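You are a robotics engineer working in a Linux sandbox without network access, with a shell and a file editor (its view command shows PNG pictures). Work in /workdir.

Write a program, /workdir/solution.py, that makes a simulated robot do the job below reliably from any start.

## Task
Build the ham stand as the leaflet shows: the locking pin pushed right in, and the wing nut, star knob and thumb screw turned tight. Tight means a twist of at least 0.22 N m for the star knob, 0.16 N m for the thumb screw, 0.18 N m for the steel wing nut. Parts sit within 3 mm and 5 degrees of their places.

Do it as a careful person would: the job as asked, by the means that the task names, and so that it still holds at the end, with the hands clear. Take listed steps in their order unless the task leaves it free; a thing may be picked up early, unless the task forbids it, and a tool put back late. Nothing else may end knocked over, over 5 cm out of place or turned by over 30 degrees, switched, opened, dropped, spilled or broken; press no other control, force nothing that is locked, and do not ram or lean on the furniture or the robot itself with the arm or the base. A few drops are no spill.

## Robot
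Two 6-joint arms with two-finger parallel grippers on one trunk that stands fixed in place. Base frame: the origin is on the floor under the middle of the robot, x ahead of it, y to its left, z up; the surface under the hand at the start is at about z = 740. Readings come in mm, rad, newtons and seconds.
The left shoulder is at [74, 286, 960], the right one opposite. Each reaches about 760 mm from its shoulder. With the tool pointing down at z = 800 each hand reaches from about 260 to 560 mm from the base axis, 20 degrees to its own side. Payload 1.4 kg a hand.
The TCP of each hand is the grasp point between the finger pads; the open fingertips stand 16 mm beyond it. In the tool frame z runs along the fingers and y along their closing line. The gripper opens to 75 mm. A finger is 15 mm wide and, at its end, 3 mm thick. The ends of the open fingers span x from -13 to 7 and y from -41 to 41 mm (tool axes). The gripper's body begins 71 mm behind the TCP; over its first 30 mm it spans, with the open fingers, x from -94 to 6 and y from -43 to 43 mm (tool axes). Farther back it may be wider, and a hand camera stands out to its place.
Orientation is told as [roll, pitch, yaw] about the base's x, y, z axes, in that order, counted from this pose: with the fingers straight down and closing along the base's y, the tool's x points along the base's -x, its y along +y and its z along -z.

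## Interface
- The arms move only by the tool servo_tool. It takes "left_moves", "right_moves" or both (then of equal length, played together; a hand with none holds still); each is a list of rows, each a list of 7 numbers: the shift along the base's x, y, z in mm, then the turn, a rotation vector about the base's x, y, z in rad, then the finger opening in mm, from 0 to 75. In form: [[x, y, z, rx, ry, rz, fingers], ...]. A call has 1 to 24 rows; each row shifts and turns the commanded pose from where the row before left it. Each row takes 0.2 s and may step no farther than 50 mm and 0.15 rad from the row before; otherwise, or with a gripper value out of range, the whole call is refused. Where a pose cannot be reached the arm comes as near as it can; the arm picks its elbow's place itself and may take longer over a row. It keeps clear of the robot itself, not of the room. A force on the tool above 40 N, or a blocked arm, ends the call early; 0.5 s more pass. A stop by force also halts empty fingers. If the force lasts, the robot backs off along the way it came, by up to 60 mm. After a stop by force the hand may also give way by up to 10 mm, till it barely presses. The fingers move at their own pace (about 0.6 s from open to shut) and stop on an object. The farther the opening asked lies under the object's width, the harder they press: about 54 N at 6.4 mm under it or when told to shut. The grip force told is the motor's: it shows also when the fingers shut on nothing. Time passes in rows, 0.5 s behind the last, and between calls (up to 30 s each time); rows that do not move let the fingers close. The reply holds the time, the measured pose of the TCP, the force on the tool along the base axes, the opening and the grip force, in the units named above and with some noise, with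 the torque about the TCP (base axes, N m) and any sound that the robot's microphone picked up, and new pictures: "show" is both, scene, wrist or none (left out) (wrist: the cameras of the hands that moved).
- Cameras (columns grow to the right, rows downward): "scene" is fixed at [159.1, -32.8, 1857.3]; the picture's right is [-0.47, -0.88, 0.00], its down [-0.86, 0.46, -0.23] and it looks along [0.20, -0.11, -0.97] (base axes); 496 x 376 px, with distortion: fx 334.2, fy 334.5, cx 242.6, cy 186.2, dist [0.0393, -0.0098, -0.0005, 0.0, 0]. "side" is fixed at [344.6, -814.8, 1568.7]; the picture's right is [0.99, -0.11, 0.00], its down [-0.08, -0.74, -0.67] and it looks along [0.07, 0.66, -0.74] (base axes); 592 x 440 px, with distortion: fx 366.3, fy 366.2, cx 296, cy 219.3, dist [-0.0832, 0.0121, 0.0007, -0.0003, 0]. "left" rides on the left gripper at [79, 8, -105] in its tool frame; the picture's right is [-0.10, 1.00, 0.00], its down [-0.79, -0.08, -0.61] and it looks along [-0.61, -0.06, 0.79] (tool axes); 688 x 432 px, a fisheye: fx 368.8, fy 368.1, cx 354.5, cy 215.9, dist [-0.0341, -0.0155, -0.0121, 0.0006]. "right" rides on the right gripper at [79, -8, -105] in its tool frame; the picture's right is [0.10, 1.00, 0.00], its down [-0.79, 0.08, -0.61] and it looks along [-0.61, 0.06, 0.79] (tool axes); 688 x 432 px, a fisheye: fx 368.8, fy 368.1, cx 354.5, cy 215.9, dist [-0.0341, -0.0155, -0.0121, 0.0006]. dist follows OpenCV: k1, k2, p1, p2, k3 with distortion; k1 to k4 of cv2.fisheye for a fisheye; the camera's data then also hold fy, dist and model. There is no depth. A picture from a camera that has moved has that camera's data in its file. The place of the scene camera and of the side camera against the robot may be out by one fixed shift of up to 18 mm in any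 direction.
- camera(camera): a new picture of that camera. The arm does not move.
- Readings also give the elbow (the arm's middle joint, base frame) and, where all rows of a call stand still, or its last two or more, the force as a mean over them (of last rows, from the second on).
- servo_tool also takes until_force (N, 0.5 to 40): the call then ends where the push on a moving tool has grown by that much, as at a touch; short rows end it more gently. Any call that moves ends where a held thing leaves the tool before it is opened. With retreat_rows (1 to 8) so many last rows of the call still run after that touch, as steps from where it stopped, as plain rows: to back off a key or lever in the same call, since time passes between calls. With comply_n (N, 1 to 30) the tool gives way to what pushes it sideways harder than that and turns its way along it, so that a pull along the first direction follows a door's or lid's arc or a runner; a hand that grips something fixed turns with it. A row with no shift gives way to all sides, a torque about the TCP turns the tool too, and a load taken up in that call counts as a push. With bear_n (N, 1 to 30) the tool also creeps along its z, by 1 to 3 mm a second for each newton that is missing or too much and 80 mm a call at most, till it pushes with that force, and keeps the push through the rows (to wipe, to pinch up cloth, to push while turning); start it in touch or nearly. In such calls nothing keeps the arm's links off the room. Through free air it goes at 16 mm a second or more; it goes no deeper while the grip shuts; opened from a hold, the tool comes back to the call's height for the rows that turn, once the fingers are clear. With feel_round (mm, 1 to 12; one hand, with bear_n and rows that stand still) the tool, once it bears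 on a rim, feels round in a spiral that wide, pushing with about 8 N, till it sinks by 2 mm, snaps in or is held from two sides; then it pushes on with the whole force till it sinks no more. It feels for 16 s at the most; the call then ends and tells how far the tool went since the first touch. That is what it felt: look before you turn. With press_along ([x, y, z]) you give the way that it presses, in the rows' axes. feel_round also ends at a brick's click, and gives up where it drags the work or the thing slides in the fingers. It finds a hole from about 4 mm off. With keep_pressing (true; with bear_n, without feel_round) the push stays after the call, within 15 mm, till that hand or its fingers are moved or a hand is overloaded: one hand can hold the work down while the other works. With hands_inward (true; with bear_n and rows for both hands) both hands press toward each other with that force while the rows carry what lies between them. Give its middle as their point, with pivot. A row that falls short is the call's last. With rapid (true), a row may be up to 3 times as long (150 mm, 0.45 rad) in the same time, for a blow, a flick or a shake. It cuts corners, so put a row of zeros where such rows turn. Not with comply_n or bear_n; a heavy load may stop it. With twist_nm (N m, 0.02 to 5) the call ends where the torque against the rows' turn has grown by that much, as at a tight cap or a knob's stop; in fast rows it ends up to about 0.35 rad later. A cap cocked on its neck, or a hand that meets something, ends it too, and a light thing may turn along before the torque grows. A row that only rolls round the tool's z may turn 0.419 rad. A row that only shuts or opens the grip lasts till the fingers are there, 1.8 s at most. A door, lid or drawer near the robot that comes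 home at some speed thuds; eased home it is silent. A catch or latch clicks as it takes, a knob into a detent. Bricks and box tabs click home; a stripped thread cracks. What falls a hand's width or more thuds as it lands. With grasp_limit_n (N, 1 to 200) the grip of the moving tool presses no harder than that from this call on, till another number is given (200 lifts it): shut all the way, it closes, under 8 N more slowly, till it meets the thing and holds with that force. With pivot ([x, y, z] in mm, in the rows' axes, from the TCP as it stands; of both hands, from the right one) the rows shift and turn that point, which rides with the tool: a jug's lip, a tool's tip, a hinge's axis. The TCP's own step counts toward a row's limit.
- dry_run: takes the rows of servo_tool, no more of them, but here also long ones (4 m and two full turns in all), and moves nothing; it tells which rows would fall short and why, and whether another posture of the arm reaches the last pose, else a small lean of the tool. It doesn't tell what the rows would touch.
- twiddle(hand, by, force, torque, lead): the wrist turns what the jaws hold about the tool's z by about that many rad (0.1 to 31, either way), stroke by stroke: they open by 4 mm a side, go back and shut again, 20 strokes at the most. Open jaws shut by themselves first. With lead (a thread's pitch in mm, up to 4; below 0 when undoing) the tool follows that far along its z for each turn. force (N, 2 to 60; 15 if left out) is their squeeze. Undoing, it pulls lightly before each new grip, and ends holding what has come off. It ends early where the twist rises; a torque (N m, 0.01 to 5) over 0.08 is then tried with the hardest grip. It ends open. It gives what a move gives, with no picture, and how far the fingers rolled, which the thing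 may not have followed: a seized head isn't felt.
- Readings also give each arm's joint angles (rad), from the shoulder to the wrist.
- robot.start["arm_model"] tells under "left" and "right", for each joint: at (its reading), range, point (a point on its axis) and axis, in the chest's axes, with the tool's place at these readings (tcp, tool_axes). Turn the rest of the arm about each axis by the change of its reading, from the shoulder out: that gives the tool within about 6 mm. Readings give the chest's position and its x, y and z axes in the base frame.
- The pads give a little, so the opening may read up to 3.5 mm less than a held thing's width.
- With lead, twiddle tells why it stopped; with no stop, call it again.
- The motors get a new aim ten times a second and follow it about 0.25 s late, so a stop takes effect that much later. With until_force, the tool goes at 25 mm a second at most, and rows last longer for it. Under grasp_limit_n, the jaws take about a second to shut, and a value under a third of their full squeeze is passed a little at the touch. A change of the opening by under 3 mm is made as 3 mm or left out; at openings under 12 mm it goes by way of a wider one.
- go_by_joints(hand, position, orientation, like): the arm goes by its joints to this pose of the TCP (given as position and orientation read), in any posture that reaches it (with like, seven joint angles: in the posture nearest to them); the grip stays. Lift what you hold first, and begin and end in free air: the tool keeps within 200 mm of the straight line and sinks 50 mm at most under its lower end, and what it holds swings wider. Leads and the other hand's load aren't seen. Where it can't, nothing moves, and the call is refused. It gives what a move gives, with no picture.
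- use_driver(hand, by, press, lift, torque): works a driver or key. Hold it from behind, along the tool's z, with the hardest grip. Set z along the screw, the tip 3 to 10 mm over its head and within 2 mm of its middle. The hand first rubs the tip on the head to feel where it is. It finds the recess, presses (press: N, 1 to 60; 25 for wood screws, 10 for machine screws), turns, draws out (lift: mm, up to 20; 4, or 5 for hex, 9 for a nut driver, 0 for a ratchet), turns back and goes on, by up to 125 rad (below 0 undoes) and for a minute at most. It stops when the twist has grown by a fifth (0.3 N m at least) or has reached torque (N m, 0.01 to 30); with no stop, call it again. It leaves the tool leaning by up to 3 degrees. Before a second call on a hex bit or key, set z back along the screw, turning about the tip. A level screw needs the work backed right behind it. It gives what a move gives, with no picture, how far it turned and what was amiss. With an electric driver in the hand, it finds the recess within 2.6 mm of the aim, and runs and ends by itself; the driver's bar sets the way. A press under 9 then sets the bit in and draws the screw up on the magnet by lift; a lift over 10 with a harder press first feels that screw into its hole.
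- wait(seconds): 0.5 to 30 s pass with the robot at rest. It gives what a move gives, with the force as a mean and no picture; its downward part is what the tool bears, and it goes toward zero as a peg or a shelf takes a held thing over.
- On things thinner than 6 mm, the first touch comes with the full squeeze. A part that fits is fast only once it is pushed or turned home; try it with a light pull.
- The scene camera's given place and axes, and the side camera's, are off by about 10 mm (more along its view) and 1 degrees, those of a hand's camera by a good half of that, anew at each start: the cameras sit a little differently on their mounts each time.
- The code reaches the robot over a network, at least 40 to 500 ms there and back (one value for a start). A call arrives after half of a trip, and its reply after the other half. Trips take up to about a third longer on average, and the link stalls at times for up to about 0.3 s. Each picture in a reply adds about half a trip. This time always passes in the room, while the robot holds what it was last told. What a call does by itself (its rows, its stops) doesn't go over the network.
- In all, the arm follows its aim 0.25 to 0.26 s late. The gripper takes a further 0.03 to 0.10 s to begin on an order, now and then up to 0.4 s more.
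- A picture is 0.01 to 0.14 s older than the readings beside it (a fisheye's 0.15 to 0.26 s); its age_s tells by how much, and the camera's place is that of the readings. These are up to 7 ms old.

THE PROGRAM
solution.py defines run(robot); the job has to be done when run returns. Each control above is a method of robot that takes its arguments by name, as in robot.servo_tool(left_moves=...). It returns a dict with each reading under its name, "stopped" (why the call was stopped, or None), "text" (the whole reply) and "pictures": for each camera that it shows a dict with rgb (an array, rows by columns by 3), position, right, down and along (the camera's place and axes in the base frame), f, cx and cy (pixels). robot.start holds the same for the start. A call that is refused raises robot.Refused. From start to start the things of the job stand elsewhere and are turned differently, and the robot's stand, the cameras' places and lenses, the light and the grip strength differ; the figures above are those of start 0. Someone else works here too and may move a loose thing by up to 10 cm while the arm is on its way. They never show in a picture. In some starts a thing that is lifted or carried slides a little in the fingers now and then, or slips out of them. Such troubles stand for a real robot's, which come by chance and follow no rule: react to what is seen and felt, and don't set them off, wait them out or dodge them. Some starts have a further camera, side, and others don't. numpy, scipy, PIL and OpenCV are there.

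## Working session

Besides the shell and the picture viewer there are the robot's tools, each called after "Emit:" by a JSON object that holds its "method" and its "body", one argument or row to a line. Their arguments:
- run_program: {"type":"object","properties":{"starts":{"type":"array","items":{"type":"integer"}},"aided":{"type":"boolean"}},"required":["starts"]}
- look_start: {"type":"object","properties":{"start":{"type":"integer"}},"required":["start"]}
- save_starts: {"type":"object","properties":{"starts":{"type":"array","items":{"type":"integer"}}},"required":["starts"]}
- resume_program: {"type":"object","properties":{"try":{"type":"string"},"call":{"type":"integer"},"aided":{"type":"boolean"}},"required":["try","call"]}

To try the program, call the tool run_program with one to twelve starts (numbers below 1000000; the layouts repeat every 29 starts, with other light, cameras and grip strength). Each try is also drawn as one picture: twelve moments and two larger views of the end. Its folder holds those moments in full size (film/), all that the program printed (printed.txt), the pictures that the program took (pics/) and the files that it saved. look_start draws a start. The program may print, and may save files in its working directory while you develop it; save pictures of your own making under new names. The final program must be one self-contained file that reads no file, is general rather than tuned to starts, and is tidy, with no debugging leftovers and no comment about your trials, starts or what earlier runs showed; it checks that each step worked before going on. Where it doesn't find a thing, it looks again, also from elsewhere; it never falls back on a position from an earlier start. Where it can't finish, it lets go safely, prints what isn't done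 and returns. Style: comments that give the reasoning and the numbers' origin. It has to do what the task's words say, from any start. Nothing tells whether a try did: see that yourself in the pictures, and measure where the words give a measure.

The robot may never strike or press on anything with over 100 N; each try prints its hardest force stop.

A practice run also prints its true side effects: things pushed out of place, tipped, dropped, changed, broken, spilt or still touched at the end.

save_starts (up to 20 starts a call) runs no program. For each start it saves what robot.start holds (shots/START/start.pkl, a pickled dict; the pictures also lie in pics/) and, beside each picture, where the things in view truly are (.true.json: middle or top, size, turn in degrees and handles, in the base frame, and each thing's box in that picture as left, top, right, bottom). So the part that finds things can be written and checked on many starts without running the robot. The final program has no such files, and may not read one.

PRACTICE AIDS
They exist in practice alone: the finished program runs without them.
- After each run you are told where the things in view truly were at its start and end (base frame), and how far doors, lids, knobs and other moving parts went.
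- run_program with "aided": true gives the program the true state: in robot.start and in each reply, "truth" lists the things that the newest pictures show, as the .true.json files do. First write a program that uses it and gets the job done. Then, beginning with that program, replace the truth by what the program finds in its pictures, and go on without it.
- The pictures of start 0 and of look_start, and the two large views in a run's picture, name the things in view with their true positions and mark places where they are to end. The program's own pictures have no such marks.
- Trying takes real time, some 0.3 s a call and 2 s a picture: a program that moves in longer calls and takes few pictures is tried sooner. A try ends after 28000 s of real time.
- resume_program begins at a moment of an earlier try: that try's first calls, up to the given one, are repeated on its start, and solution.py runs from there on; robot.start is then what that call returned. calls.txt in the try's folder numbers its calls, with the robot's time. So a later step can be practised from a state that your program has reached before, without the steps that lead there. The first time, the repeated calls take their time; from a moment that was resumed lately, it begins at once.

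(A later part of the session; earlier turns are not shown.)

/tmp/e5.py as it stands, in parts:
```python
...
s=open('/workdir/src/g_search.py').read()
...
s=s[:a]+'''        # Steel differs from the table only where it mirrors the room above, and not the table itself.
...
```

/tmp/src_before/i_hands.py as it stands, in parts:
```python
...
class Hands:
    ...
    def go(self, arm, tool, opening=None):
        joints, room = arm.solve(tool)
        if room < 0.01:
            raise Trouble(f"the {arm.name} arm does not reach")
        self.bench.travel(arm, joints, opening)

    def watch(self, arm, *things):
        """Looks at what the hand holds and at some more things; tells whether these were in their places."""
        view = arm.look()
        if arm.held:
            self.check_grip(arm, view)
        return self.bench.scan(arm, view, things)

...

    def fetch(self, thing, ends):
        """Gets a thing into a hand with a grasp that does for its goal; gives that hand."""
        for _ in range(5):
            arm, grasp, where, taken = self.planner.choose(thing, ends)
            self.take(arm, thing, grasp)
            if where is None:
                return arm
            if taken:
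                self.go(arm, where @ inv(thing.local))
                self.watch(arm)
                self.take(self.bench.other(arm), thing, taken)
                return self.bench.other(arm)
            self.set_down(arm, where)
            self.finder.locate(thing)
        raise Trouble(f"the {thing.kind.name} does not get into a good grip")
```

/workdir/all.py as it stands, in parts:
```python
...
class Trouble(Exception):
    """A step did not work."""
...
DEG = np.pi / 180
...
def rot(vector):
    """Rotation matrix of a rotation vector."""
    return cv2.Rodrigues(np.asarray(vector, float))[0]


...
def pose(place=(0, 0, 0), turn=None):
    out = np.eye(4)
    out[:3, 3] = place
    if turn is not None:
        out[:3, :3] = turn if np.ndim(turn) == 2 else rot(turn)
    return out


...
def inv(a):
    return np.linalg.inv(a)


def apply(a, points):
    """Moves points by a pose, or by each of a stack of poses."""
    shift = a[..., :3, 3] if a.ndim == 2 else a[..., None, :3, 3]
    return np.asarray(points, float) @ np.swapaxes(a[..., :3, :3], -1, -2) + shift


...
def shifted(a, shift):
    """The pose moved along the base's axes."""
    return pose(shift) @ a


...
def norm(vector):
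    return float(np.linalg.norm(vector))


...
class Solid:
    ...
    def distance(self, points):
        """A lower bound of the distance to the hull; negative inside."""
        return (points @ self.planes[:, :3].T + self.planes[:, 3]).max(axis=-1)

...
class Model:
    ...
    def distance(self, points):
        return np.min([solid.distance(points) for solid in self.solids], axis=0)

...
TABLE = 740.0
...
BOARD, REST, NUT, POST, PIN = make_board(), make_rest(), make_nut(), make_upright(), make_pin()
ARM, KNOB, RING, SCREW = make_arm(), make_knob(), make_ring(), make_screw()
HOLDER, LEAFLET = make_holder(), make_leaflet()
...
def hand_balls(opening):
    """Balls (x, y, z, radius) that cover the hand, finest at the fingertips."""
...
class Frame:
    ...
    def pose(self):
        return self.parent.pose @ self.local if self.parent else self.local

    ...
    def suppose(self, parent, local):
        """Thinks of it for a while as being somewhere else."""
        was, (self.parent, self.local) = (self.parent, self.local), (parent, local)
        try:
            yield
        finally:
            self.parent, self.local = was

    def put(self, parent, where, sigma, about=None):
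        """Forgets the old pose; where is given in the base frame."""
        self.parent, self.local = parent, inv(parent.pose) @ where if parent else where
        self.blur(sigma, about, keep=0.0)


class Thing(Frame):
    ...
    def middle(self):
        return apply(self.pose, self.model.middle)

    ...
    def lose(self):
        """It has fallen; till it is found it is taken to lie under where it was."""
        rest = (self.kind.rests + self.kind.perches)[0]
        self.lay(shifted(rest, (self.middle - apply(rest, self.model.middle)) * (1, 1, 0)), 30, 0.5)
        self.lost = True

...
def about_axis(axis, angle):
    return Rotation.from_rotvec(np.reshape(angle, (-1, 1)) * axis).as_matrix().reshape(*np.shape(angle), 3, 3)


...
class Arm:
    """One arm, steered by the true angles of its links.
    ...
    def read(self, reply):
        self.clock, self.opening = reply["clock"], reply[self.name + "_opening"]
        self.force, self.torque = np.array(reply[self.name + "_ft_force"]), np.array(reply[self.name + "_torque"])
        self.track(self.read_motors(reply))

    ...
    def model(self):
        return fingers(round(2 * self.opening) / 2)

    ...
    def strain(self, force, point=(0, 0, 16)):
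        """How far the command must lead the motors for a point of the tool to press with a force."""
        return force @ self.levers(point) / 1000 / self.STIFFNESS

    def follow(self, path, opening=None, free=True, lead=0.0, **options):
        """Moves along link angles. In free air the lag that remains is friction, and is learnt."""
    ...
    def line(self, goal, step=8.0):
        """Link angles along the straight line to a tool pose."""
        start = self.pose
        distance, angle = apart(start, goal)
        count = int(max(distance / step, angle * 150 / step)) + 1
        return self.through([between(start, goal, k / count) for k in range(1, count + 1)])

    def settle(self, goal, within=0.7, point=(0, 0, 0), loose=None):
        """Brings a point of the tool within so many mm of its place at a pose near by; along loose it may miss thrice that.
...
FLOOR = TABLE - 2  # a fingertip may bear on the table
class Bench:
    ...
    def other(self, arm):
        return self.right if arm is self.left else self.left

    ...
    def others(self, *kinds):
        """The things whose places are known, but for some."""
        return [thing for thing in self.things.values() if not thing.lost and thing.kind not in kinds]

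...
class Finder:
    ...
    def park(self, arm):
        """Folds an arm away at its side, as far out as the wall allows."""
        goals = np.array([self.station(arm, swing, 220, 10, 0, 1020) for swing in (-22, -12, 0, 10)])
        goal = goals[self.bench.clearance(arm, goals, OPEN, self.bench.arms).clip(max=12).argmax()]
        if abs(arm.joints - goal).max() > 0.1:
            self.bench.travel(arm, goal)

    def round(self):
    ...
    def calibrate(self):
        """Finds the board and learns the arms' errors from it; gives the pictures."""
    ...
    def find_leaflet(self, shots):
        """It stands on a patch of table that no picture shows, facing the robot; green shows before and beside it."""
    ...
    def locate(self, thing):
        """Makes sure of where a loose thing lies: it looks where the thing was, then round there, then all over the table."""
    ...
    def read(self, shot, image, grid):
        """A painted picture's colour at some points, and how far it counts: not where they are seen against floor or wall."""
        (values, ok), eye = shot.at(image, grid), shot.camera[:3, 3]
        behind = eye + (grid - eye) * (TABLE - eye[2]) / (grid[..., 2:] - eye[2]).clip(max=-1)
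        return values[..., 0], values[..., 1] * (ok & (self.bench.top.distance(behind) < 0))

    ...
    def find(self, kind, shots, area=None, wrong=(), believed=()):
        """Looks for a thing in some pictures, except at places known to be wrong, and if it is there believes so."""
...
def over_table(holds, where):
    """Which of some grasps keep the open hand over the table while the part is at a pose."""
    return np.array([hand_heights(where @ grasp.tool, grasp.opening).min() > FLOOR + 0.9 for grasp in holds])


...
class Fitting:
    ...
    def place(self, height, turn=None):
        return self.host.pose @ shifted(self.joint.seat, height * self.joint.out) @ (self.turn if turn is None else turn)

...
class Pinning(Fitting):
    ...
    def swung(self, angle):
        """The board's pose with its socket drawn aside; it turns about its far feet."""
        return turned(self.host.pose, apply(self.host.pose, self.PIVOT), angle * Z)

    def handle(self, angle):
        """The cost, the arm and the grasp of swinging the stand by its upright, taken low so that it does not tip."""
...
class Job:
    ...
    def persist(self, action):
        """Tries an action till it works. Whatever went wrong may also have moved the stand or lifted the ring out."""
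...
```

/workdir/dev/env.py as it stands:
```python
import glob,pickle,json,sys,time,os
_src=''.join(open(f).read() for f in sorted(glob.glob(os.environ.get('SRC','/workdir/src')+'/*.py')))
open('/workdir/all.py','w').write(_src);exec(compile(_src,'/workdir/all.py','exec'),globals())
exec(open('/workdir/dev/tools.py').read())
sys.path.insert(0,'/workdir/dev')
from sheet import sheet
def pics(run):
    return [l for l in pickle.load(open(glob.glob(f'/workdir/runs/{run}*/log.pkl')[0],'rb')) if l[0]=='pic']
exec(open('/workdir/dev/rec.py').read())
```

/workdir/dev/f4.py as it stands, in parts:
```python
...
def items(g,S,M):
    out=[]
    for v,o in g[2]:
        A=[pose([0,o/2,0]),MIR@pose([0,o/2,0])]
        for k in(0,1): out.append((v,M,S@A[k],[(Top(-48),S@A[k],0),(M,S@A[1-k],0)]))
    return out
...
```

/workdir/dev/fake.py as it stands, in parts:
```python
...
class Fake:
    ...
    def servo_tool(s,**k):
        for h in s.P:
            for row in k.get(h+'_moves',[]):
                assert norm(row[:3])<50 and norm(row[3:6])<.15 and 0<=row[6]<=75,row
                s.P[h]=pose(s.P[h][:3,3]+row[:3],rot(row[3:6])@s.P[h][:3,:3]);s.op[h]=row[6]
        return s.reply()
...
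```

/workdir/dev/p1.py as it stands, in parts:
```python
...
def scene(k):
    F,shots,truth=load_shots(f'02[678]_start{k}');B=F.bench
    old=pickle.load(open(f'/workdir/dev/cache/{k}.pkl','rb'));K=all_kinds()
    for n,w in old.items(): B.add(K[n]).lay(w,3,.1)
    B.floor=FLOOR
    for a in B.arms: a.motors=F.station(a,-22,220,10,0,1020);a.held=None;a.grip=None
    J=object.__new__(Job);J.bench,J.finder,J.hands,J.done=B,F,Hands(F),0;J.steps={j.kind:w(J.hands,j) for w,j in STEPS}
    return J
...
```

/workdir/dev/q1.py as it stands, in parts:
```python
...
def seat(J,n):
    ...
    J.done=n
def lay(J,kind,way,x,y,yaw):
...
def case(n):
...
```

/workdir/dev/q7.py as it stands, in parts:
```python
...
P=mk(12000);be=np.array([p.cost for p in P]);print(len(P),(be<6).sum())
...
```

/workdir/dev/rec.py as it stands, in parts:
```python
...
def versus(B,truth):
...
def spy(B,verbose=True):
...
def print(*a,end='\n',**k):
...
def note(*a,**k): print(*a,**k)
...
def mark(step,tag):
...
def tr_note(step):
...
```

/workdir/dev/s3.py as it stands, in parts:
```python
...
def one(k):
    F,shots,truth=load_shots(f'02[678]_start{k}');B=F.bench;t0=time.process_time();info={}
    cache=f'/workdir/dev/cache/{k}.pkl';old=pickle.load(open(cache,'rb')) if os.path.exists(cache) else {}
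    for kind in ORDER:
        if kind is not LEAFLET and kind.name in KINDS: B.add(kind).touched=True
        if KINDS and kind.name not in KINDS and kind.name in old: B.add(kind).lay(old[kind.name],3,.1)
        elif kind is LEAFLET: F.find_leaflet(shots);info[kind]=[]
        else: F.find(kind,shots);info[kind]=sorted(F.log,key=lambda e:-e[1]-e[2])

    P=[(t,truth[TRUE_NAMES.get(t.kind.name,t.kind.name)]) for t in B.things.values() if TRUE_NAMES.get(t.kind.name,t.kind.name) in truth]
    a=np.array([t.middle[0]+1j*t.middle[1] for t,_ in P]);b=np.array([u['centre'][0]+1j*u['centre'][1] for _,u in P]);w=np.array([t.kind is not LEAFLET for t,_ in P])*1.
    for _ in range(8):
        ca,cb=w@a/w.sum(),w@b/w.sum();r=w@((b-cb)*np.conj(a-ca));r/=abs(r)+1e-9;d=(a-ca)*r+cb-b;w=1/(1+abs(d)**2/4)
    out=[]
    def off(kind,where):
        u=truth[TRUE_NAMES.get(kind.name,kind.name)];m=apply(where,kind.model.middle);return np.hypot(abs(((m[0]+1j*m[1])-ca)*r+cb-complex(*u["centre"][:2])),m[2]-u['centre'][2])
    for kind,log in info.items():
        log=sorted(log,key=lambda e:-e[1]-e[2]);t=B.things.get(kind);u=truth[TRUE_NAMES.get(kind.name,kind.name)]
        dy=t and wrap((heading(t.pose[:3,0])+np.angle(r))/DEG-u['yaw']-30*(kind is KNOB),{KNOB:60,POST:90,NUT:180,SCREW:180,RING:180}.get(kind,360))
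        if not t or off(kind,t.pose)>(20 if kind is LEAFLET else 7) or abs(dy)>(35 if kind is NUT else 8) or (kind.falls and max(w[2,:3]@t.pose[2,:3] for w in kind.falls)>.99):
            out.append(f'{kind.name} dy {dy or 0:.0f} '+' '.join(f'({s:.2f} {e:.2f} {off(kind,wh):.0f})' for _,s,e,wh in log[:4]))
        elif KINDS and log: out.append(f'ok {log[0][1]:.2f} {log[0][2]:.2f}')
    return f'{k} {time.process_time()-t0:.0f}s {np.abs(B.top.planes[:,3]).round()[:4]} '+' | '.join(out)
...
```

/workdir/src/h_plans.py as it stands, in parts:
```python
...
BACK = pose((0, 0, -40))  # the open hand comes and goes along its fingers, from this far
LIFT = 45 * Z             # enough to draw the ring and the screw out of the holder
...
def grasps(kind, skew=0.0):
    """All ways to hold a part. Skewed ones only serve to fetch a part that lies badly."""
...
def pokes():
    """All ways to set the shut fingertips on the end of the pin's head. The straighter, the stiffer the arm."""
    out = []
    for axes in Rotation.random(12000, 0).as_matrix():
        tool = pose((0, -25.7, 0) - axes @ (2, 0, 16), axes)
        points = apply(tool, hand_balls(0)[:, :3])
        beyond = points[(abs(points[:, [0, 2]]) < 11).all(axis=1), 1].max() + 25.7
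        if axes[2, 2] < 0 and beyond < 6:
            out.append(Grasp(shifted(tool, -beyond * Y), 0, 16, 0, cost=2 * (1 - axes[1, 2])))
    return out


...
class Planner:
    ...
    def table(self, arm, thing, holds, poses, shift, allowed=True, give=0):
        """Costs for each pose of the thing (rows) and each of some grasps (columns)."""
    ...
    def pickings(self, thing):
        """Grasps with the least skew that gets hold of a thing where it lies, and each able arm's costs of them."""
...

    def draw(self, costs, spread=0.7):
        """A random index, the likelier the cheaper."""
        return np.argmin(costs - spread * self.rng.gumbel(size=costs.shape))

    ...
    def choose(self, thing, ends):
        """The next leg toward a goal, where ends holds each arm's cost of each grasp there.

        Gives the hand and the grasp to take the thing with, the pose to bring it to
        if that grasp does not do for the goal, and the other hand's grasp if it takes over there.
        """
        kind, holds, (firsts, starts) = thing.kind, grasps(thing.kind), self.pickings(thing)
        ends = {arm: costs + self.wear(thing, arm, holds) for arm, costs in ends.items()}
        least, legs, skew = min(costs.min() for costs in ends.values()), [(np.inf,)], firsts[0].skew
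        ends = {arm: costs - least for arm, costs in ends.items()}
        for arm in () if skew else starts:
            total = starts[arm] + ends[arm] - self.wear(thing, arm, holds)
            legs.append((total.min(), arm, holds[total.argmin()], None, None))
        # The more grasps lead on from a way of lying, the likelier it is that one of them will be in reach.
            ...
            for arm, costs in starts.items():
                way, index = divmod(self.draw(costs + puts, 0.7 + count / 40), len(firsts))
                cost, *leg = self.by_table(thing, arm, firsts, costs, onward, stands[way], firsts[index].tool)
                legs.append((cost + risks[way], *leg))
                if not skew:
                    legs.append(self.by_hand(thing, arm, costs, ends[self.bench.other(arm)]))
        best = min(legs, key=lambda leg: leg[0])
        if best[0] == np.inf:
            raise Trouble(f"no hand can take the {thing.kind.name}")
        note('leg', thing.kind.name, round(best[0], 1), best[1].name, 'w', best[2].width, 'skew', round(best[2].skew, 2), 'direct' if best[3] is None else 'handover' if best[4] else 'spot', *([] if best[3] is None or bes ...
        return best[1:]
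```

```bash
cd /workdir; export OMP_NUM_THREADS=1; python - <<'E'
import sys; sys.path.insert(0,'/workdir/dev'); from ed import sub
f='src/h_plans.py'
sub(f,"Rotation.random(12000, 0).as_matrix()","Rotation.random(9000, 0).as_matrix()")
sub(f,'''    """All ways to set the shut fingertips on the end of the pin's head. The straighter, the stiffer the arm."""''',
'''    """All ways to set the shut fingers on the end of the pin's head, best with their tips. The straighter, the stiffer."""''')
sub(f,"if axes[2, 2] < 0 and beyond < 6:","if axes[2, 2] < 0 and beyond < 10:")
sub(f,"cost=2 * (1 - axes[1, 2])))","cost=2 * (1 - axes[1, 2]) + (beyond > 6)))")
sub(f,'''    def draw(self, costs, spread=0.7):''','''    def outlets(self, thing):
        """Level shifts of a thing that run into nothing; first those after which it lies freest and most grasps get at it."""
        bench, skin, found = self.bench, apply(thing.pose, thing.kind.skin), []

        def gap(shift):
            gaps = [other.model.distance(apply(inv(other.pose), skin + shift)).min() for other in bench.others(thing.kind)]
            return min(*gaps, -bench.top.distance(skin + shift).max() - 20)
        for angle, length in itertools.product(np.arange(0, 360, 15) * DEG, (45, 90, 150)):
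            shift = length * rot(angle * Z) @ X
            if min(gap(share * shift) for share in np.linspace(0.1, 1, 10)) > min(gap(0 * Z), 5) - 1:
                where = shifted(thing.pose, shift)
                count = sum((self.table(arm, thing, grasps(thing.kind), [where], LIFT) < np.inf).sum() for arm in bench.arms)
                far = norm((thing.middle + shift)[:2] - (330, 0))
                found.append((length / 100 + far / 200 - np.log(1 + count) - min(gap(shift), 40) / 20, shift))
        return [shift for _, shift in sorted(found, key=lambda entry: entry[0])]

    def sweep(self, thing):
        """The arm, the tool's pose and the shift with which shut fingertips, set on a thing's middle, draw it into the open."""
        skin = apply(thing.pose, thing.kind.skin)
        skin = skin[np.linalg.norm((skin - thing.middle)[:, :2], axis=1) < 0.6 * thing.model.radius]
        skin = skin[skin[:, 2] > np.median(skin[:, 2])]
        axes = Rotation.random(30000, self.rng).as_matrix()
        axes = axes[axes[:, 2, 2] < -0.3]
        tools, shut = np.tile(np.eye(4), (len(axes), 1, 1)), np.zeros((len(axes), 2))
        tools[:, :3, :3], tools[:, :3, 3] = axes, skin[self.rng.integers(len(skin), size=len(axes))] - axes @ (2, 0, 16)
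        for shift in self.outlets(thing):
            options = []
            for arm in self.bench.arms:
                costs = 3 * axes[:, 2, 2]  # upright fingers are best
                for way in (shift, shift / 2, 10 * Z):
                    able = costs < np.inf
                    costs[able] += self.costs(arm, thing, tools[able], shut[able], way, 2) / 3 if able.any() else 0
                options.append((costs.min(), arm, tools[costs.argmin()]))
            cost, arm, tool = min(options, key=lambda option: option[0])
            if cost < np.inf:
                while thing.model.gap(apply(inv(thing.pose) @ tool, hand_balls(0)[:, :3])).min() < 0:
                    tool = shifted(tool, Z)
                note('sweep', thing.kind.name, arm.name, round(cost, 1), shift.round(), tool[:3, 2].round(2))
                return arm, tool, shift
        raise Trouble(f"no hand gets at the {thing.kind.name}")

    def draw(self, costs, spread=0.7):''')
f='src/i_hands.py'
sub(f,'''    def fetch(self, thing, ends):
        """Gets a thing into a hand with a grasp that does for its goal; gives that hand."""
        for _ in range(5):
''','''    def drag(self, thing):
        """Draws a thing into the open under the fingertips: their pads hold better on it than it does on the table."""
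        arm, tool, shift = self.planner.sweep(thing)
        touch, thing.touched = inv(thing.pose) @ tool, True
        self.finder.park(self.bench.other(arm))
        self.go(arm, tool @ BACK, 0)
        self.watch(arm, thing)
        tool = thing.pose @ touch
        arm.settle(shifted(tool, 6 * Z), 1.5, 16 * Z)
        for goal in (tool, shifted(tool, shift)):
            arm.follow(arm.line(goal, 2), free=False, lead=arm.strain(-2 * Z))
        thing.lay(shifted(thing.pose, shift), 10, 0.3)
        thing.lose()
        arm.follow(arm.line(shifted(arm.pose, 30 * Z), 4), free=False)
        self.finder.locate(thing)

    def fetch(self, thing, ends):
        """Gets a thing into a hand with a grasp that does for its goal; gives that hand."""
        for _ in range(5):
            if not self.planner.pickings(thing)[1]:
                self.drag(thing)
                continue
''')
E
cd dev; cat > q8.py <<'E'
from q1 import *
env.note=print
for n in (205,207):
    J,t=case(n);t0=time.time();P=J.hands.planner
    print(n,'pickings',bool(P.pickings(t)[1]),round(time.time()-t0))
    o=P.outlets(t);print([s[:2].round().tolist() for s in o[:8]],len(o),round(time.time()-t0))
    try: P.sweep(t)
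    except Trouble as e: print(e)
    print(round(time.time()-t0))
E
python q8.py; cat q2.py; cat ../runs/072_start205/printed.txt; sed -n '370,400p' ../runs/072_start205/calls.txt | cut -c1-100
```

```text
205 pickings True 2
[[-22.0, 39.0], [-23.0, 87.0], [-32.0, 32.0], [-39.0, 22.0], [-32.0, -32.0], [-39.0, -23.0], [-43.0, 12.0], [-45.0, 78.0]] 20 12
sweep wing nut right -2.8 [-22.  39.   0.] [ 0.03 -0.01 -1.  ]
47
207 pickings False 74
[[39.0, 22.0], [43.0, 12.0], [45.0, 0.0], [39.0, -23.0], [43.0, -12.0], [32.0, 32.0], [32.0, -32.0], [45.0, 78.0]] 34 78
sweep thumb screw left -1.3 [39. 22.  0.] [ 0.44 -0.66 -0.62]
86
# finder on the pictures of a final run: cameras from fitting the board
from q1 import *
def shot(J,run,name):
    B=J.bench;p=json.load(open(f'/workdir/runs/{run}/pics/{name}.json'));p['rgb']=cv2.imread(f'/workdir/runs/{run}/pics/{name}.png')[...,::-1].copy()
    v=View(p);arm=getattr(B,name.split('_')[1]);arm.opening=0;s=Shot(arm,v)
    cam=pose(p['position'],Rotation.from_matrix(np.column_stack([p[k] for k in('right','down','along')])).as_matrix());b=B.things[BOARD]
    for sig in (1,.5,.1):
        root=adjoint(inv(b.pose)@cam)*np.array([8,8,8,.05,.05,.05])*sig
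        f=Fit(v,BOARD.model,inv(cam)@b.pose,root@root.T,s.screens);cam=b.pose@inv(f.seen)
    s.camera=cam;print(name,'board support',round(f.support,2));return s
if __name__=='__main__':
    J,t=case(205);F=J.finder;true=t.pose.copy()
    for names in (('435_right','438_right'),('423_right','426_right')):
        S=[shot(J,'072_start205',n) for n in names]
        F.green[J.bench.right]=np.median(np.vstack([s.at(s.view.channels,level_grid((215,-200),(260,0),4,TABLE))[0].reshape(-1,3) for s in S]),0)
        ow=F.weigh
        def w(kind,g,shots,sigma=None):
            e,wh=ow(kind,g,shots,sigma);print('   ',round(e,2),apply(wh,kind.model.middle).round(),wh[2,:3].round(2),round(heading(wh[:3,0])/DEG));return e,wh
        F.weigh=w
        print(F.find(NUT,S,t.middle[:2]+[[-42],[42]],believed=[true]),t.middle.round(),t.pose[2,:3].round(2),round(heading(t.pose[:3,0])/DEG));del F.weigh
        h,c=J.hands.planner.pickings(t);print(h[0].skew,{a.name:(r.min().round(1),(r<np.inf).sum()) for a,r in c.items()})
        try: J.hands.planner.choose(t,{a:c.min(0) for a,c in J.steps[t.kind].tables().items()})
        except Trouble as e: print(e)
A step has failed: the grip on the wing nut is 10.5 mm wide.
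A step has failed: no hand can take the wing nut.
A step has failed: no hand can take the wing nut.
A step has failed: no hand can take the wing nut.
A step has failed: no hand can take the wing nut.
A step has failed: no hand can take the wing nut.
A step has failed: no hand can take the wing nut.
A step has failed: no hand can take the wing nut.
A step has failed: no hand can take the wing nut.
A step has failed: no hand can take the wing nut.
Giving up: 10 attempts in a row have failed. Not in place: wing nut, upright, locking pin, wooden arm, star knob, hoof ring, thumb screw.
370 1763.4 s servo_tool
371 1768.8 s servo_tool
372 1774.2 s servo_tool
373 1775.6 s servo_tool
374 1776.6 s servo_tool
375 1787.0 s servo_tool
376 1788.0 s servo_tool
377 1795.3 s servo_tool
378 1798.5 s servo_tool
379 1799.5 s servo_tool
380 1832.5 s servo_tool
381 1833.3 s servo_tool
```

```bash
cd /workdir; export OMP_NUM_THREADS=1; python - <<'E'
import sys; sys.path.insert(0,'/workdir/dev'); from ed import sub
f='src/h_plans.py'
sub(f,'''        if that grasp does not do for the goal, and the other hand's grasp if it takes over there.
''','''        if that grasp does not do for the goal, and the other hand's grasp if it takes over there; or None.
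''')
sub(f,'''            raise Trouble(f"no hand can take the {thing.kind.name}")
        note('leg\'''','''            return None
        note('leg\'''')
f='src/i_hands.py'
sub(f,'''            if not self.planner.pickings(thing)[1]:
                self.drag(thing)
                continue
            arm, grasp, where, taken = self.planner.choose(thing, ends)
''','''            leg = self.planner.choose(thing, ends)
            if not leg:
                self.drag(thing)
                continue
            arm, grasp, where, taken = leg
''')
E
cd dev; cat > q8.py <<'E'
from q1 import *
env.note=print
J,t=case(207);P=J.hands.planner;B=J.bench
print({o.kind.name:o.middle[:2].round().tolist() for o in B.things.values()})
for s in P.outlets(t):
    w=shifted(t.pose,s);print(s[:2].round(),[int((P.table(a,t,grasps(SCREW),[w],LIFT)<np.inf).sum()) for a in B.arms],end='; ')
E
python q8.py; cat tools.py | head -120
```

```text
{'board': [509.0, -70.0], 'leaflet': [845.0, -9.0], 'holder': [538.0, 319.0], 'wooden arm': [509.0, -180.0], 'upright': [509.0, -220.0], 'locking pin': [492.0, -220.0], 'hoof ring': [509.0, -140.0], 'spiked rest': [509.0, 45.0], 'star knob': [509.0, -220.0], 'wing nut': [509.0, -2.0], 'thumb screw': [612.0, -86.0]}
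[39. 22.] [0, 0]; [43. 12.] [0, 0]; [45.  0.] [0, 0]; [ 39. -23.] [0, 0]; [ 43. -12.] [0, 0]; [32. 32.] [0, 0]; [ 32. -32.] [0, 0]; [45. 78.] [0, 0]; [64. 64.] [0, 0]; [ 45. -78.] [0, 0]; [23. 39.] [0, 0]; [ 64. -64.] [0, 0]; [ 78. -45.] [0, 0]; [ 23. -39.] [0, 0]; [23. 87.] [0, 0]; [ 39. 145.] [0, 0]; [ 87. -23.] [0, 0]; [12. 43.] [0, 0]; [78. 45.] [0, 0]; [ 12. -43.] [0, 0]; [ 23. -87.] [0, 0]; [90.  0.] [0, 0]; [87. 23.] [0, 0]; [  39. -145.] [0, 0]; [  75. -130.] [0, 0]; [ 0. 45.] [0, 0]; [ -0. -45.] [0, 0]; [ 106. -106.] [0, 0]; [ 0. 90.] [0, 0]; [ 75. 130.] [0, 0]; [ -0. -90.] [0, 0]; [  0. 150.] [0, 0]; [  -0. -150.] [0, 0]; [130. -75.] [0, 0]; import glob,pickle,json,sys,time,os
np.set_printoptions(precision=3,suppress=True,linewidth=200)
def overlay(view,items,z=2,crop=None,pad=15,gam=0.75,flip=True,size=None,label='',thin=1):
    """items: (model, seen, others)"""
    P=[Edges(view,m,s,o,2).pixels[::thin] for m,s,o in items]
    A=np.vstack(P+[np.zeros((0,2))])
    if crop is None:
        if len(A)==0: crop=(0,0,688,432)
        else: crop=(*np.maximum(A.min(0)-pad,0).astype(int),*np.minimum(A.max(0)+pad,view.size).astype(int))
    x0,y0,x1,y1=crop
    if size: z=min(size[0]/(x1-x0),size[1]/(y1-y0))
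    m=cv2.resize(view.rgb[y0:y1,x0:x1],None,fx=z,fy=z,interpolation=cv2.INTER_CUBIC)
    m=(255*(m/255.)**gam).astype(np.uint8)
    for k,p in enumerate(P):
        for u,v in (p-[x0,y0]+0.5)*z-0.5:
            cv2.circle(m,(int(u*8),int(v*8)),5,[(255,0,0),(0,0,255),(255,0,255),(0,255,255),(255,255,0)][k%5],-1,cv2.LINE_AA,3)
    if flip: m=np.ascontiguousarray(m[::-1,::-1])
    cv2.putText(m,str(label),(3,14),0,0.5,(255,255,0))
    return m
def rectify(view,S,xr,yr,z=8,grid=5,label=''):
    "plane z=0 of the frame S (in camera)"
    u,v=np.meshgrid(np.arange(xr[0],xr[1],1/z),np.arange(yr[1],yr[0],-1/z))
    px=view.project(apply(S,np.dstack([u,v,0*u]))).astype(np.float32)
    m=cv2.remap(view.rgb,px[...,0],px[...,1],cv2.INTER_CUBIC);m=(255*(m/255.)**.7).astype(np.uint8)
    for x in range(int(np.ceil(xr[0]/grid))*grid,xr[1],grid):
        for y in range(int(np.ceil(yr[0]/grid))*grid,yr[1],grid):
            cv2.circle(m,(int((x-xr[0])*z),int((yr[1]-y)*z)),1,(255,0,0) if x==0 or y==0 else (0,0,255),-1)
    cv2.putText(m,str(label),(3,14),0,0.5,(255,255,0));return m
```

```bash
cd /workdir/dev; export OMP_NUM_THREADS=1; cat > q8.py <<'E'
from q1 import *
env.note=print
J,t=case(207);P=J.hands.planner;B=J.bench
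H=[grasps(SCREW),grasps(SCREW,24*DEG)];print([len(h) for h in H])
H=[[g for g,o in zip(h,over_table(h,t.pose)) if o] for h in H];print([len(h) for h in H])
def cnt(w): return [int(sum((P.table(a,t,h,[w],LIFT)<np.inf).sum() for a in B.arms)) for h in H]
t0=time.time()
for dx in (60,30,0):
    print(dx,[(dy,*cnt(shifted(t.pose,(dx,dy,0)))) for dy in range(300,-301,-50)],round(time.time()-t0))
s=J.steps[PIN]
for a in (14,-14,27,-27,42,-42):
    c=s.handle(a*DEG)[0]
    with s.host.suppose(None,s.swung(a*DEG)): print(a,round(c,1),cnt(t.pose),s.host.middle.round())
E
python q8.py
```

```text
[1588, 17560]
[113, 381]
60 [(300, 0, 0), (250, 0, 0), (200, 0, 0), (150, 0, 2), (100, 0, 0), (50, 0, 0), (0, 0, 0), (-50, 0, 0), (-100, 0, 0), (-150, 0, 0), (-200, 2, 0), (-250, 2, 0), (-300, 1, 3)] 0
30 [(300, 0, 3), (250, 0, 3), (200, 0, 1), (150, 0, 1), (100, 0, 0), (50, 0, 0), (0, 0, 0), (-50, 0, 0), (-100, 0, 0), (-150, 0, 0), (-200, 3, 0), (-250, 3, 0), (-300, 3, 5)] 1
0 [(300, 0, 2), (250, 5, 14), (200, 0, 0), (150, 0, 0), (100, 0, 0), (50, 0, 0), (0, 0, 0), (-50, 0, 0), (-100, 0, 0), (-150, 0, 0), (-200, 0, 0), (-250, 5, 0), (-300, 6, 14)] 1
14 inf [0, 0] [553. -65. 775.]
-14 1.2 [0, 0] [465. -65. 775.]
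27 inf [0, 0] [591. -50. 775.]
-27 inf [0, 0] [427. -50. 775.]
42 inf [0, 0] [629. -24. 775.]
-42 inf [3, 0] [389. -24. 775.]
```

```bash
cd /workdir; export OMP_NUM_THREADS=1; python - <<'E'
import re
f='src/h_plans.py';s=open(f).read()
a=s.index('    def outlets(self, thing):');b=s.index('    def draw(self, costs')
s=s[:a]+'''    def outlets(self, thing):
        """Level shifts of a thing that run into nothing: first those that bring it into many grasps' reach, then just nearer."""
        bench, skin, found = self.bench, apply(thing.pose, thing.kind.skin), []
        holds = list(itertools.compress(grasps(thing.kind), over_table(grasps(thing.kind), thing.pose))) or grasps(thing.kind)

        def gap(shift):
            gaps = [other.model.distance(apply(inv(other.pose), skin + shift)).min() for other in bench.others(thing.kind)]
            return min(*gaps, -bench.top.distance(skin + shift).max() - 20)
        for angle in np.arange(0, 360, 10) * DEG:
            for length in range(10, 301, 10):
                shift = length * rot(angle * Z) @ X
                if gap(shift) < min(gap(0 * Z), 5) - 1:
                    break
                if length % 50 == 0:
                    where, far = shifted(thing.pose, shift), norm((thing.middle + shift)[:2] - (330, 0))
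                    count = sum((self.table(arm, thing, holds, [where], LIFT) < np.inf).sum() for arm in bench.arms)
                    found.append((length / 100 - np.log(count) - min(gap(shift), 40) / 20 if count else 3 + far, shift))
        return [shift for _, shift in sorted(found, key=lambda entry: entry[0])]

    def sweep(self, thing):
        """The arm, the tool's pose and the shift with which shut fingertips, set on a thing's middle, draw it into the open."""
        skin = apply(thing.pose, thing.kind.skin)
        skin = skin[np.linalg.norm((skin - thing.middle)[:, :2], axis=1) < 0.6 * thing.model.radius]
        skin = skin[skin[:, 2] >= np.median(skin[:, 2])]
        axes = Rotation.random(30000, self.rng).as_matrix()
        axes = axes[axes[:, 2, 2] < -0.3]
        tools, shut = np.tile(np.eye(4), (len(axes), 1, 1)), np.zeros((len(axes), 2))
        tools[:, :3, :3], tools[:, :3, 3] = axes, skin[self.rng.integers(len(skin), size=len(axes))] - axes @ (2, 0, 16)
        starts = {arm: self.costs(arm, thing, tools, shut, 10 * Z, 2) + 3 * axes[:, 2, 2] for arm in self.bench.arms}
        for shift in self.outlets(thing):
            options = []
            for arm, costs in starts.items():
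                able = np.argsort(costs)[:200]
                costs = costs[able] + np.max([self.costs(arm, thing, tools[able], shut[able], share * shift, 2)
                                              for share in np.linspace(1, 0, int(norm(shift) / 25), endpoint=False)], axis=0)
                options.append((costs.min(), arm, tools[able[costs.argmin()]]))
            cost, arm, tool = min(options, key=lambda option: option[0])
            if cost < np.inf:
                while thing.model.gap(apply(inv(thing.pose) @ tool, hand_balls(0)[:, :3])).min() < 0:
                    tool = shifted(tool, Z)
                note('sweep', thing.kind.name, arm.name, round(cost, 1), shift.round(), tool[:3, 2].round(2))
                return arm, tool, shift
        raise Trouble(f"no hand gets at the {thing.kind.name}")

'''+s[b:]
open(f,'w').write(s)
E
cd dev; cat > q8.py <<'E'
from q1 import *
env.note=print
for n in (205,207):
    J,t=case(n);t0=time.time();P=J.hands.planner
    o=P.outlets(t);print([s[:2].round().tolist() for s in o[:8]],len(o),round(time.time()-t0))
    try: P.sweep(t)
    except Trouble as e: print(e)
    print(round(time.time()-t0))
E
python q8.py; cat rec.py; cat ck.py | head -60
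```

```text
[[-25.0, 43.0], [-17.0, 98.0], [-17.0, 47.0], [-32.0, 38.0], [-38.0, 32.0], [-32.0, -38.0], [-25.0, -43.0], [-34.0, 94.0]] 30 14
sweep wing nut right -2.6 [-25.  43.   0.] [ 0.01  0.04 -1.  ]
45
[[-0.0, -250.0], [35.0, -197.0], [-0.0, -300.0], [68.0, -188.0], [43.0, -246.0], [0.0, 250.0], [100.0, -173.0], [52.0, -295.0]] 71 5
sweep thumb screw left -0.9 [ 0. 50.  0.] [ 0.29 -0.68 -0.68]
22


# ======================= dev only
class Recorder:
    base=0
    def __init__(s,robot):
        s.n={'left':itertools.count(),'right':itertools.count()};s.robot=robot;s.start=robot.start;s.Refused=robot.Refused;s.log=[('start',{},s.strip(robot.start))];s.truth={};s.take(robot.start);s.t0=time.time();s.spent=0
    def take(s,r):
        for t in r.get('truth',[]): s.truth[t['name']]=t
    def strip(s,r):
        r=dict(r);r['pictures']={k:{**v,'rgb':next(s.n[k])} for k,v in (r.get('pictures') or {}).items() if k in('left','right')};return r
    def __getattr__(s,name):
        def call(**kw):
            t=time.time();r=getattr(s.robot,name)(**kw);s.spent+=time.time()-t;s.take(r);s.log.append((name,kw,s.strip(r)));s.last=r
            if 'out of reach' in r['text']: print(f'  [{len(s.log)-1}] SHORT',[x[-80:] for x in r['text'].splitlines() if 'out of reach' in x])
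            if r.get('stopped'): print(f'  [{len(s.log)-1}] STOP',r['stopped'][:150])
            return r
        return call
    def save(s,last=True):
        pickle.dump(s.log,open('rec.pkl','wb'));pickle.dump(NOTES,open('notes.pkl','wb'))
        if last: print(f'calls {len(s.log)} pics {sum(l[0]=="camera" for l in s.log)} real {time.time()-s.t0:.0f} robot {s.spent:.0f} clock {s.log[-1][2].get("clock")}')
class EndOfLog(BaseException): pass
class Replay:
    Refused=RuntimeError
    def __init__(s,run):
        s.dir=glob.glob(f'/workdir/runs/{run}/rec.pkl')[0][:-8];s.files={k:sorted(glob.glob(f'{s.dir}/pics/*_{k}.png'),key=lambda f:int(f.split('/')[-1].split('_')[0])) for k in('left','right')}
        s.all=pickle.load(open(s.dir+'/rec.pkl','rb'));s.log=s.all[:1];s.truth={};s.start=s.undo(s.all[0][2])
    def undo(s,r):
        for t in r.get('truth',[]): s.truth[t['name']]=t
        r=dict(r);r['pictures']={k:{**v,'rgb':cv2.imread(s.files[k][v['rgb']])[...,::-1].copy() if isinstance(v['rgb'],int) else cv2.imdecode(v['rgb'],-1)} for k,v in r['pictures'].items()};return r
    def __getattr__(s,name):
        def call(**kw):
            if len(s.log)>=len(s.all) or s.all[len(s.log)][0]!=name: print('log ends/differs at',len(s.log),name);raise EndOfLog
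            s.log.append(s.all[len(s.log)]);s.last=s.undo(s.log[-1][2]);return s.last
        return call
    t0=0;base=0
    def save(s,last=True): pass
TRUE_NAMES={'board':'stand board','wing nut':'steel wing nut','holder':'pine holder'}
def versus(B,truth):
    "belief against truth after taking out the common shift and turn"
    P=[(t,truth[TRUE_NAMES.get(t.kind.name,t.kind.name)]) for t in B.things.values() if TRUE_NAMES.get(t.kind.name,t.kind.name) in truth]
    a=np.array([t.middle[0]+1j*t.middle[1] for t,_ in P]);b=np.array([u['centre'][0]+1j*u['centre'][1] for _,u in P]);w=np.array([t.kind is not LEAFLET for t,_ in P])*1.
    for _ in range(8):
        ca,cb=w@a/w.sum(),w@b/w.sum();r=w@((b-cb)*np.conj(a-ca));r/=abs(r)+1e-9;d=(a-ca)*r+cb-b;w=1/(1+abs(d)**2/4)
    return ' | '.join(f"{t.kind.name[-5:]} {e.real:.0f},{e.imag:.0f},{t.middle[2]-u['centre'][2]:.0f} {wrap((heading(t.pose[:3,0])+np.angle(r))/DEG-u['yaw'],{'star knob':60,'upright':180,'leaflet':180}.get(t.kind.name,360)):.0f}" for (t,u),e in zip(P,d))+f' n={len(B.things)}'
NOTES=[]
def spy(B,verbose=True):
    o=Bench.fit;robot=B.left.robot
    def fit(arm,view,thing,screens=None,turn=np.eye(4)):
        f=o(B,arm,view,thing,screens,turn);m=thing.model.middle;d=norm(apply(from_twist(f.twist),m)-m)
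        nm=f'fing{round(2*thing.opening)/2}' if isinstance(thing,Arm) else thing.kind.name
        txt=f'{arm.name[0]}{len(robot.log)-1}:{"fing" if isinstance(thing,Arm) else nm[-4:]} {f.support:.2f}/{f.count:.0f}/{f.surprise:.0f} d{d:.1f}/{norm(f.twist[3:])/DEG:.1f}'
        NOTES.append((len(robot.log)-1,arm.name,nm,f.seen,txt,inv(arm.camera.local),arm.opening))
        if verbose: print('   ',txt)
        return f
    B.fit=fit
_vi=View.__init__
def _vi2(s,p): _vi(s,p);s.picture=p
View.__init__=_vi2
def save_shots(F,shots,truth):
    for s in shots: s.png={**s.view.picture,'rgb':cv2.imencode('.png',s.view.rgb)[1]}
    dump((F,shots,truth),'shots.pkl')
def load_shots(run,robot=None):
    F,shots,truth=load(glob.glob(f'/workdir/runs/{run}/shots.pkl')[0],robot)
    for s in shots: s.view=View({**s.png,'rgb':cv2.imdecode(s.png['rgb'],-1)})
    for t in F.bench.things.values(): t.lost,t.unseen=False,0
    F.find_table(shots)
    return F,shots,truth
def tilt_err(a,b): return np.round(np.r_[(a[:3,3]-b[:3,3]),rotvec(a[:3,:3]@b[:3,:3].T)/DEG],1)
def check(obj,tag):
    robot=obj.bench.left.robot
    if isinstance(robot,Replay): return
    obj.ckcall=len(robot.log)-1+robot.base;dump(obj,f'ck_{tag}.pkl');print('== ck',tag,'call',obj.ckcall)
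def tr(robot,kind):
    t=robot.truth.get(TRUE_NAMES.get(kind.name,kind.name));b=robot.truth['stand board']
    return t and f"{kind.name} in board {apply(inv(yawed(b['yaw']*DEG,(*b['centre'][:2],740))),t['centre']).round(1)} yaw {wrap(t['yaw']-b['yaw'],360):.0f} tilt {t['tilt']} foot {t['foot_top_z']}"
def all_kinds(): return {k.name:k for k in globals().values() if isinstance(k,Kind)}
class _P(pickle.Pickler):
    def persistent_id(s,o):
        if isinstance(o,Kind): return ('kind',o.name)
        if isinstance(o,Model):
            for k in all_kinds().values():
                if k.model is o: return ('model',k.name)
        if isinstance(o,(Recorder,Replay)): return ('robot',0)
        if isinstance(o,type) and globals().get(o.__name__) is o and o.__module__==Kind.__module__: return ('class',o.__name__)
    def reducer_override(s,o):
        c=type(o)
        if globals().get(c.__name__) is c and c.__module__==Kind.__module__ and not isinstance(o,type):
            return (object.__new__,(c,),{k:v for k,v in o.__dict__.items() if k not in('reply','fit','last','view','shots')})
        return NotImplemented
class _U(pickle.Unpickler):
    def persistent_load(s,p):
        return {'kind':lambda:all_kinds()[p[1]],'model':lambda:all_kinds()[p[1]].model,'robot':lambda:s.robot,'class':lambda:globals()[p[1]]}[p[0]]()
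def dump(obj,path):
    with open(path,'wb') as f: _P(f).dump(obj)
def load(path,robot):
    with open(path,'rb') as f:
        u=_U(f);u.robot=robot;return u.load()

import builtins,traceback
_lines=[]
def print(*a,end='\n',**k):
    if 'solution' in globals().get('__file__','') : open('log.txt','a').write(' '.join(map(str,a))+end)
    else: builtins.print(*a,end=end,**k)
def note(*a,**k): print(*a,**k)
JOB=None
def now(): return len(JOB.bench.left.robot.log)-1
def mark(step,tag):
    if JOB: print(f'[{now()}] t={time.time()-JOB.bench.left.robot.t0:.0f}',tr_note(step) if tag=='placed' else '',end=' ');check(JOB,f'{tag}{JOB.done}')
def tr_note(step):
    r=step.bench.left.robot;return tr(r,step.joint.kind) if 'stand board' in r.truth else ''
NT=itertools.count()
def troubled(e):
    print(f'[{now()}] TROUBLE',e,' < '.join(f'{t.name}' for t in traceback.extract_tb(e.__traceback__)[::-1]));check(JOB,f'trouble{next(NT)}')
    JOB.bench.left.robot.save(False)
def resume(robot,run,tag):
    F=load(f'/workdir/runs/{run}/ck_{tag}.pkl',robot);robot.base=F.__dict__.get('ckcall',0)
    for t in F.bench.things.values(): t.__dict__.setdefault('lost',False);t.__dict__.setdefault('unseen',0)
    for a in F.bench.arms:
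        if a.__dict__.pop('adrift',None) is not None: a.anchor();a.friction=Friction(a.side)
    return F
def guarded(f):
    def run(robot):
        robot=Recorder(robot)
        try: f(robot)
        except Exception as e: print(' < '.join(f'{t.name}:{t.lineno}' for t in traceback.extract_tb(e.__traceback__)[::-1]),repr(e));builtins.print('EXC',traceback.format_exc().splitlines()[-1][:100])
        finally: robot.save()
    return run
from env import *
for run in sys.argv[1:]:
    R=Replay(run);B=Bench(R);F=Finder(B);F.survey();print(run,len(R.log)-1,versus(B,R.truth))
    dump(F,f'/workdir/runs/{run}/ck.pkl');G=load(f'/workdir/runs/{run}/ck.pkl',R);print(versus(G.bench,R.truth))
```

```bash
cd /workdir; export OMP_NUM_THREADS=1; python - <<'E'
import sys; sys.path.insert(0,'/workdir/dev'); from ed import sub
f='src/h_plans.py';s=open(f).read()
a=s.index('        for angle in np.arange(0, 360, 10) * DEG:\n            for length in range(10, 301');b=s.index('        return [shift for _, shift in sorted(found')
s=s[:a]+'''        least = min(gap(0 * Z), 5) - 1
        for way in about_axis(Z, np.arange(0, 360, 10) * DEG) @ X:
            cost, free = np.inf, list(itertools.takewhile(lambda shift: gap(shift) > least, np.outer(range(10, 301, 10), way)))
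            for shift in free[4::5][::-1]:
                count = sum((self.table(arm, thing, holds, [shifted(thing.pose, shift)], LIFT) < np.inf).sum() for arm in bench.arms)
                cost = min(cost + 3, norm(shift) / 100 - np.log(count) - min(gap(shift), 40) / 20 if count
                           else 20 + norm((thing.middle + shift)[:2] - (330, 0)) / 10)
                found.append((cost, shift))
'''+s[b:]
open(f,'w').write(s)
sub(f,'''"""Level shifts of a thing that run into nothing: first those that bring it into many grasps' reach, then just nearer."""''',
'''"""Level shifts of a thing that run into nothing, the best first.

        These bring it into the reach of many grasps, the next best a part of the way there, and the rest just nearer.
        """''')
E
cd dev; python q8.py
cat > drag.py <<'E'

class TimeUp(BaseException): pass
@guarded
def run(robot):
    "resume of a final run: parts that are already on are seated by hand"
    global JOB
    Job.TRIES=4
    JOB=job=Job(robot);spy(job.bench,False);B=job.bench;F=job.finder
    send=Arm.send
    def timed(*a,**k):
        if time.time()-robot.t0>900: raise TimeUp
        return send(*a,**k)
    Arm.send=timed
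    try:
        try:
            if N>2: B.floor=TABLE+300;F.station=lambda arm,s,r,p,t,h=1000,o=F.station:o(arm,s,r,p,t,max(h,1080))
            shots=F.calibrate()
            for s in list(job.steps.values())[:N]: s.thing.put(s.host,s.place(0),[.5,.5,.5,.01,.01,.01]);s.thing.lost=False
            job.done=N;step=list(job.steps.values())[N];step.thing.touched=True
            F.find_leaflet(shots)
            for kind in (HOLDER, ARM, POST, PIN, RING, REST, KNOB, NUT, SCREW):
                if kind not in B.things or B.things[kind].lost: F.find(kind,shots)
            B.floor=FLOOR
            if N>2: del F.station
            print(versus(B,robot.truth));mark(step,'begin')
            F.locate(step.thing);print('at',step.thing.middle,step.thing.pose[2,:3],tr_note(step))
            job.hands.drag(step.thing);print('at',step.thing.middle,step.thing.pose[2,:3],tr_note(step));mark(step,'dragged')
            job.persist(step.bring);print('DONE',tr_note(step))
        except Trouble as t: print('GIVING UP',t);builtins.print('GIVING UP',t)
    except TimeUp: print('TIME UP');builtins.print('TIME UP')
E
cat build.sh
```

```text
[[-25.0, 43.0], [-17.0, 98.0], [-17.0, 47.0], [-32.0, 38.0], [-38.0, 32.0], [-32.0, -38.0], [-25.0, -43.0], [-34.0, 94.0]] 30 12
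sweep wing nut right -2.6 [-25.  43.   0.] [ 0.01  0.04 -1.  ]
43
[[-0.0, -250.0], [35.0, -197.0], [-0.0, -300.0], [68.0, -188.0], [43.0, -246.0], [0.0, 250.0], [100.0, -173.0], [52.0, -295.0]] 71 3
sweep thumb screw left -0.0 [  9. -49.   0.] [ 0.37 -0.75 -0.54]
29
#!/bin/bash
# build.sh main.py : dev build of solution.py
cd /workdir; cat src/*.py dev/tools.py dev/rec.py "$@" > solution.py; python -m py_compile solution.py
```

```bash
cd /workdir/dev; export OMP_NUM_THREADS=1; cat > q9.py <<'E'
from q1 import *
from multiprocessing import Pool
def free(J,t):
    P=J.hands.planner
    for skew in (0,24):
        h=grasps(t.kind,skew*DEG) if skew else grasps(t.kind);h=[g for g,o in zip(h,over_table(h,shifted(t.pose,2.5*Z))) if o]
        if min(P.table(a,t,h,[t.pose],LIFT,give=2.5).min() for a in J.bench.arms)<np.inf: return True
    return False
def solve(J,t):
    out=[t.middle[:2].round().astype(int).tolist()]
    for k in range(7):
        if free(J,t): return out+['OK']
        try: arm,tool,s=J.hands.planner.sweep(t)
        except Trouble: return out+['STUCK']
        t.lay(shifted(t.pose,s),3,.1);out.append((arm.name[0],*s[:2].round().astype(int).tolist()))
    return out+['...']
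def one(k):
    if k>100: return k,[solve(*case(k))]
    J=scene(k);seat(J,7);B=J.bench;rng=np.random.default_rng(k);out=[];b=B.things[BOARD];t=B.things[SCREW];n=0
    while n<8:
        p=apply(b.pose,(rng.normal(60,110),rng.normal(0,110),0));way=SCREW.falls[rng.integers(2)]
        on=(abs(apply(inv(b.pose),p)[:2])<(190,70)).all()
        lay(J,SCREW,shifted(way,24.2*Z*on),p[0],p[1],rng.uniform(0,360));sk=apply(t.pose,SCREW.skin)
        if B.top.distance(sk).max()>0 or min(o.model.distance(apply(inv(o.pose),sk)).min() for o in B.others(SCREW))<0: continue
        n+=1
        if not free(J,t): out.append(['on' if on else 'table']+solve(J,t))
    return k,out
if __name__=='__main__':
    with Pool(2) as p:
        for k,out in p.imap(one,[207]+list(range(0,29,2))):
            for o in out: print(k,*o,flush=True)
E
time timeout 560 python q9.py
```

```text
207 [612, -86] ('l', 9, -49) ('l', 0, 50) ('l', 9, -49) ('l', 0, 100) ('l', 52, 295) OK
0 on [479, -218] ('r', -130, 75) OK
0 table [611, -238] ('r', 17, 47) OK
2 on [425, -137] ('r', 115, -96) OK
10 on [583, -184] ('r', -197, 35) OK
12 table [593, -82] ('l', 0, 150) OK
14 table [656, -141] ('r', -17, 47) ('r', 9, 49) OK
14 table [627, -236] ('r', 0, -100) OK
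14 on [580, -194] ('r', -192, 161) OK
16 on [479, -84] ('l', -173, 100) OK
24 table [554, -184] ('r', 25, 43) OK
26 on [459, -262] ('r', 115, 96) OK
sweep thumb screw left -0.0 [  9. -49.   0.] [ 0.37 -0.75 -0.54]
sweep thumb screw left -0.1 [ 0. 50.  0.] [ 0.67 -0.43 -0.61]
sweep thumb screw left 0.1 [  9. -49.   0.] [ 0.37 -0.77 -0.51]
sweep thumb screw left 0.3 [  0. 100.   0.] [ 0.39 -0.73 -0.55]
sweep thumb screw left 0.4 [ 52. 295.   0.] [ 0.62 -0.21 -0.75]
sweep thumb screw right -1.9 [-197.   35.    0.] [ 0.53 -0.16 -0.83]
sweep thumb screw left -1.8 [-173.  100.    0.] [ 0.2  -0.57 -0.8 ]
real	4m29.554s
user	7m27.509s
sys	0m44.419s
```

```bash
cd /workdir; sed -i 's/^    Job.TRIES=4$/    Job.TRIES=4;N=1 if robot.start["clock"]<2500 else 7/' dev/drag.py; grep -n "N=1" dev/drag.py; dev/build.sh dev/drag.py; tail -2 runs/072_start207/calls.txt; tail -1 runs/072_start205/calls.txt
```

```text
7:    Job.TRIES=4;N=1 if robot.start["clock"]<2500 else 7
1599 4371.2 s servo_tool
1600 4372.3 s servo_tool
381 1833.3 s servo_tool
```

Emit:
{"method": "resume_program", "body": {
  "try": "072_start205",
  "call": 381,
  "aided": true
}}

```text
start 205: the program ran to its end; ended at 1835 s after 2 calls; force stops 0; side effects: none; picture: runs/073_start205/film.png
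truly, at the start (base frame, mm): stand board middle [384.0, -56.0, 772.0], turned -94.0 degrees; spiked rest middle [311.0, 329.0, 765.0], turned 131.0 degrees; upright middle [549.0, 389.0, 832.0], turned 27.0 degrees; locking pin middle [302.0, -347.0, 751.0], turned -161.0 degrees; wooden arm middle [442.0, -303.0, 750.0], turned 1.0 degrees; hoof ring middle [456.0, 262.0, 818.0], turned -91.0 degrees; steel wing nut middle [238.0, -30.0, 747.0], turned -108.0 degrees; star knob middle [498.0, -411.0, 751.0], turned 135.0 degrees; thumb screw middle [552.0, 264.0, 748.0], turned -160.0 degrees; pine holder middle [456.0, 267.0, 762.0], turned -91.0 degrees
truly, at the end (base frame, mm): stand board middle [385.0, -56.0, 772.0], turned -94.0 degrees; spiked rest middle [394.0, 59.0, 789.0], turned -95.0 degrees; upright middle [549.0, 389.0, 832.0], turned 27.0 degrees; locking pin middle [302.0, -347.0, 751.0], turned -161.0 degrees; wooden arm middle [442.0, -303.0, 750.0], turned 1.0 degrees; hoof ring middle [456.0, 262.0, 818.0], turned -91.0 degrees; steel wing nut middle [286.0, -109.0, 751.0], turned 145.0 degrees; star knob middle [498.0, -411.0, 751.0], turned 135.0 degrees; thumb screw middle [552.0, 264.0, 748.0], turned -160.0 degrees; pine holder middle [456.0, 267.0, 762.0], turned -91.0 degrees
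EXC KeyError: 'left'
```

```bash
cd /workdir; python - <<'E'
import sys; sys.path.insert(0,'/workdir/dev'); from ed import sub
sub('dev/drag.py','    JOB=job=Job(robot)','    rows=[[0,0,0,0,0,0,75]]*6;robot.start=robot.servo_tool(left_moves=rows,right_moves=rows,show="wrist")\n    JOB=job=Job(robot)')
E
dev/build.sh dev/drag.py
```

```text
(no output)
```

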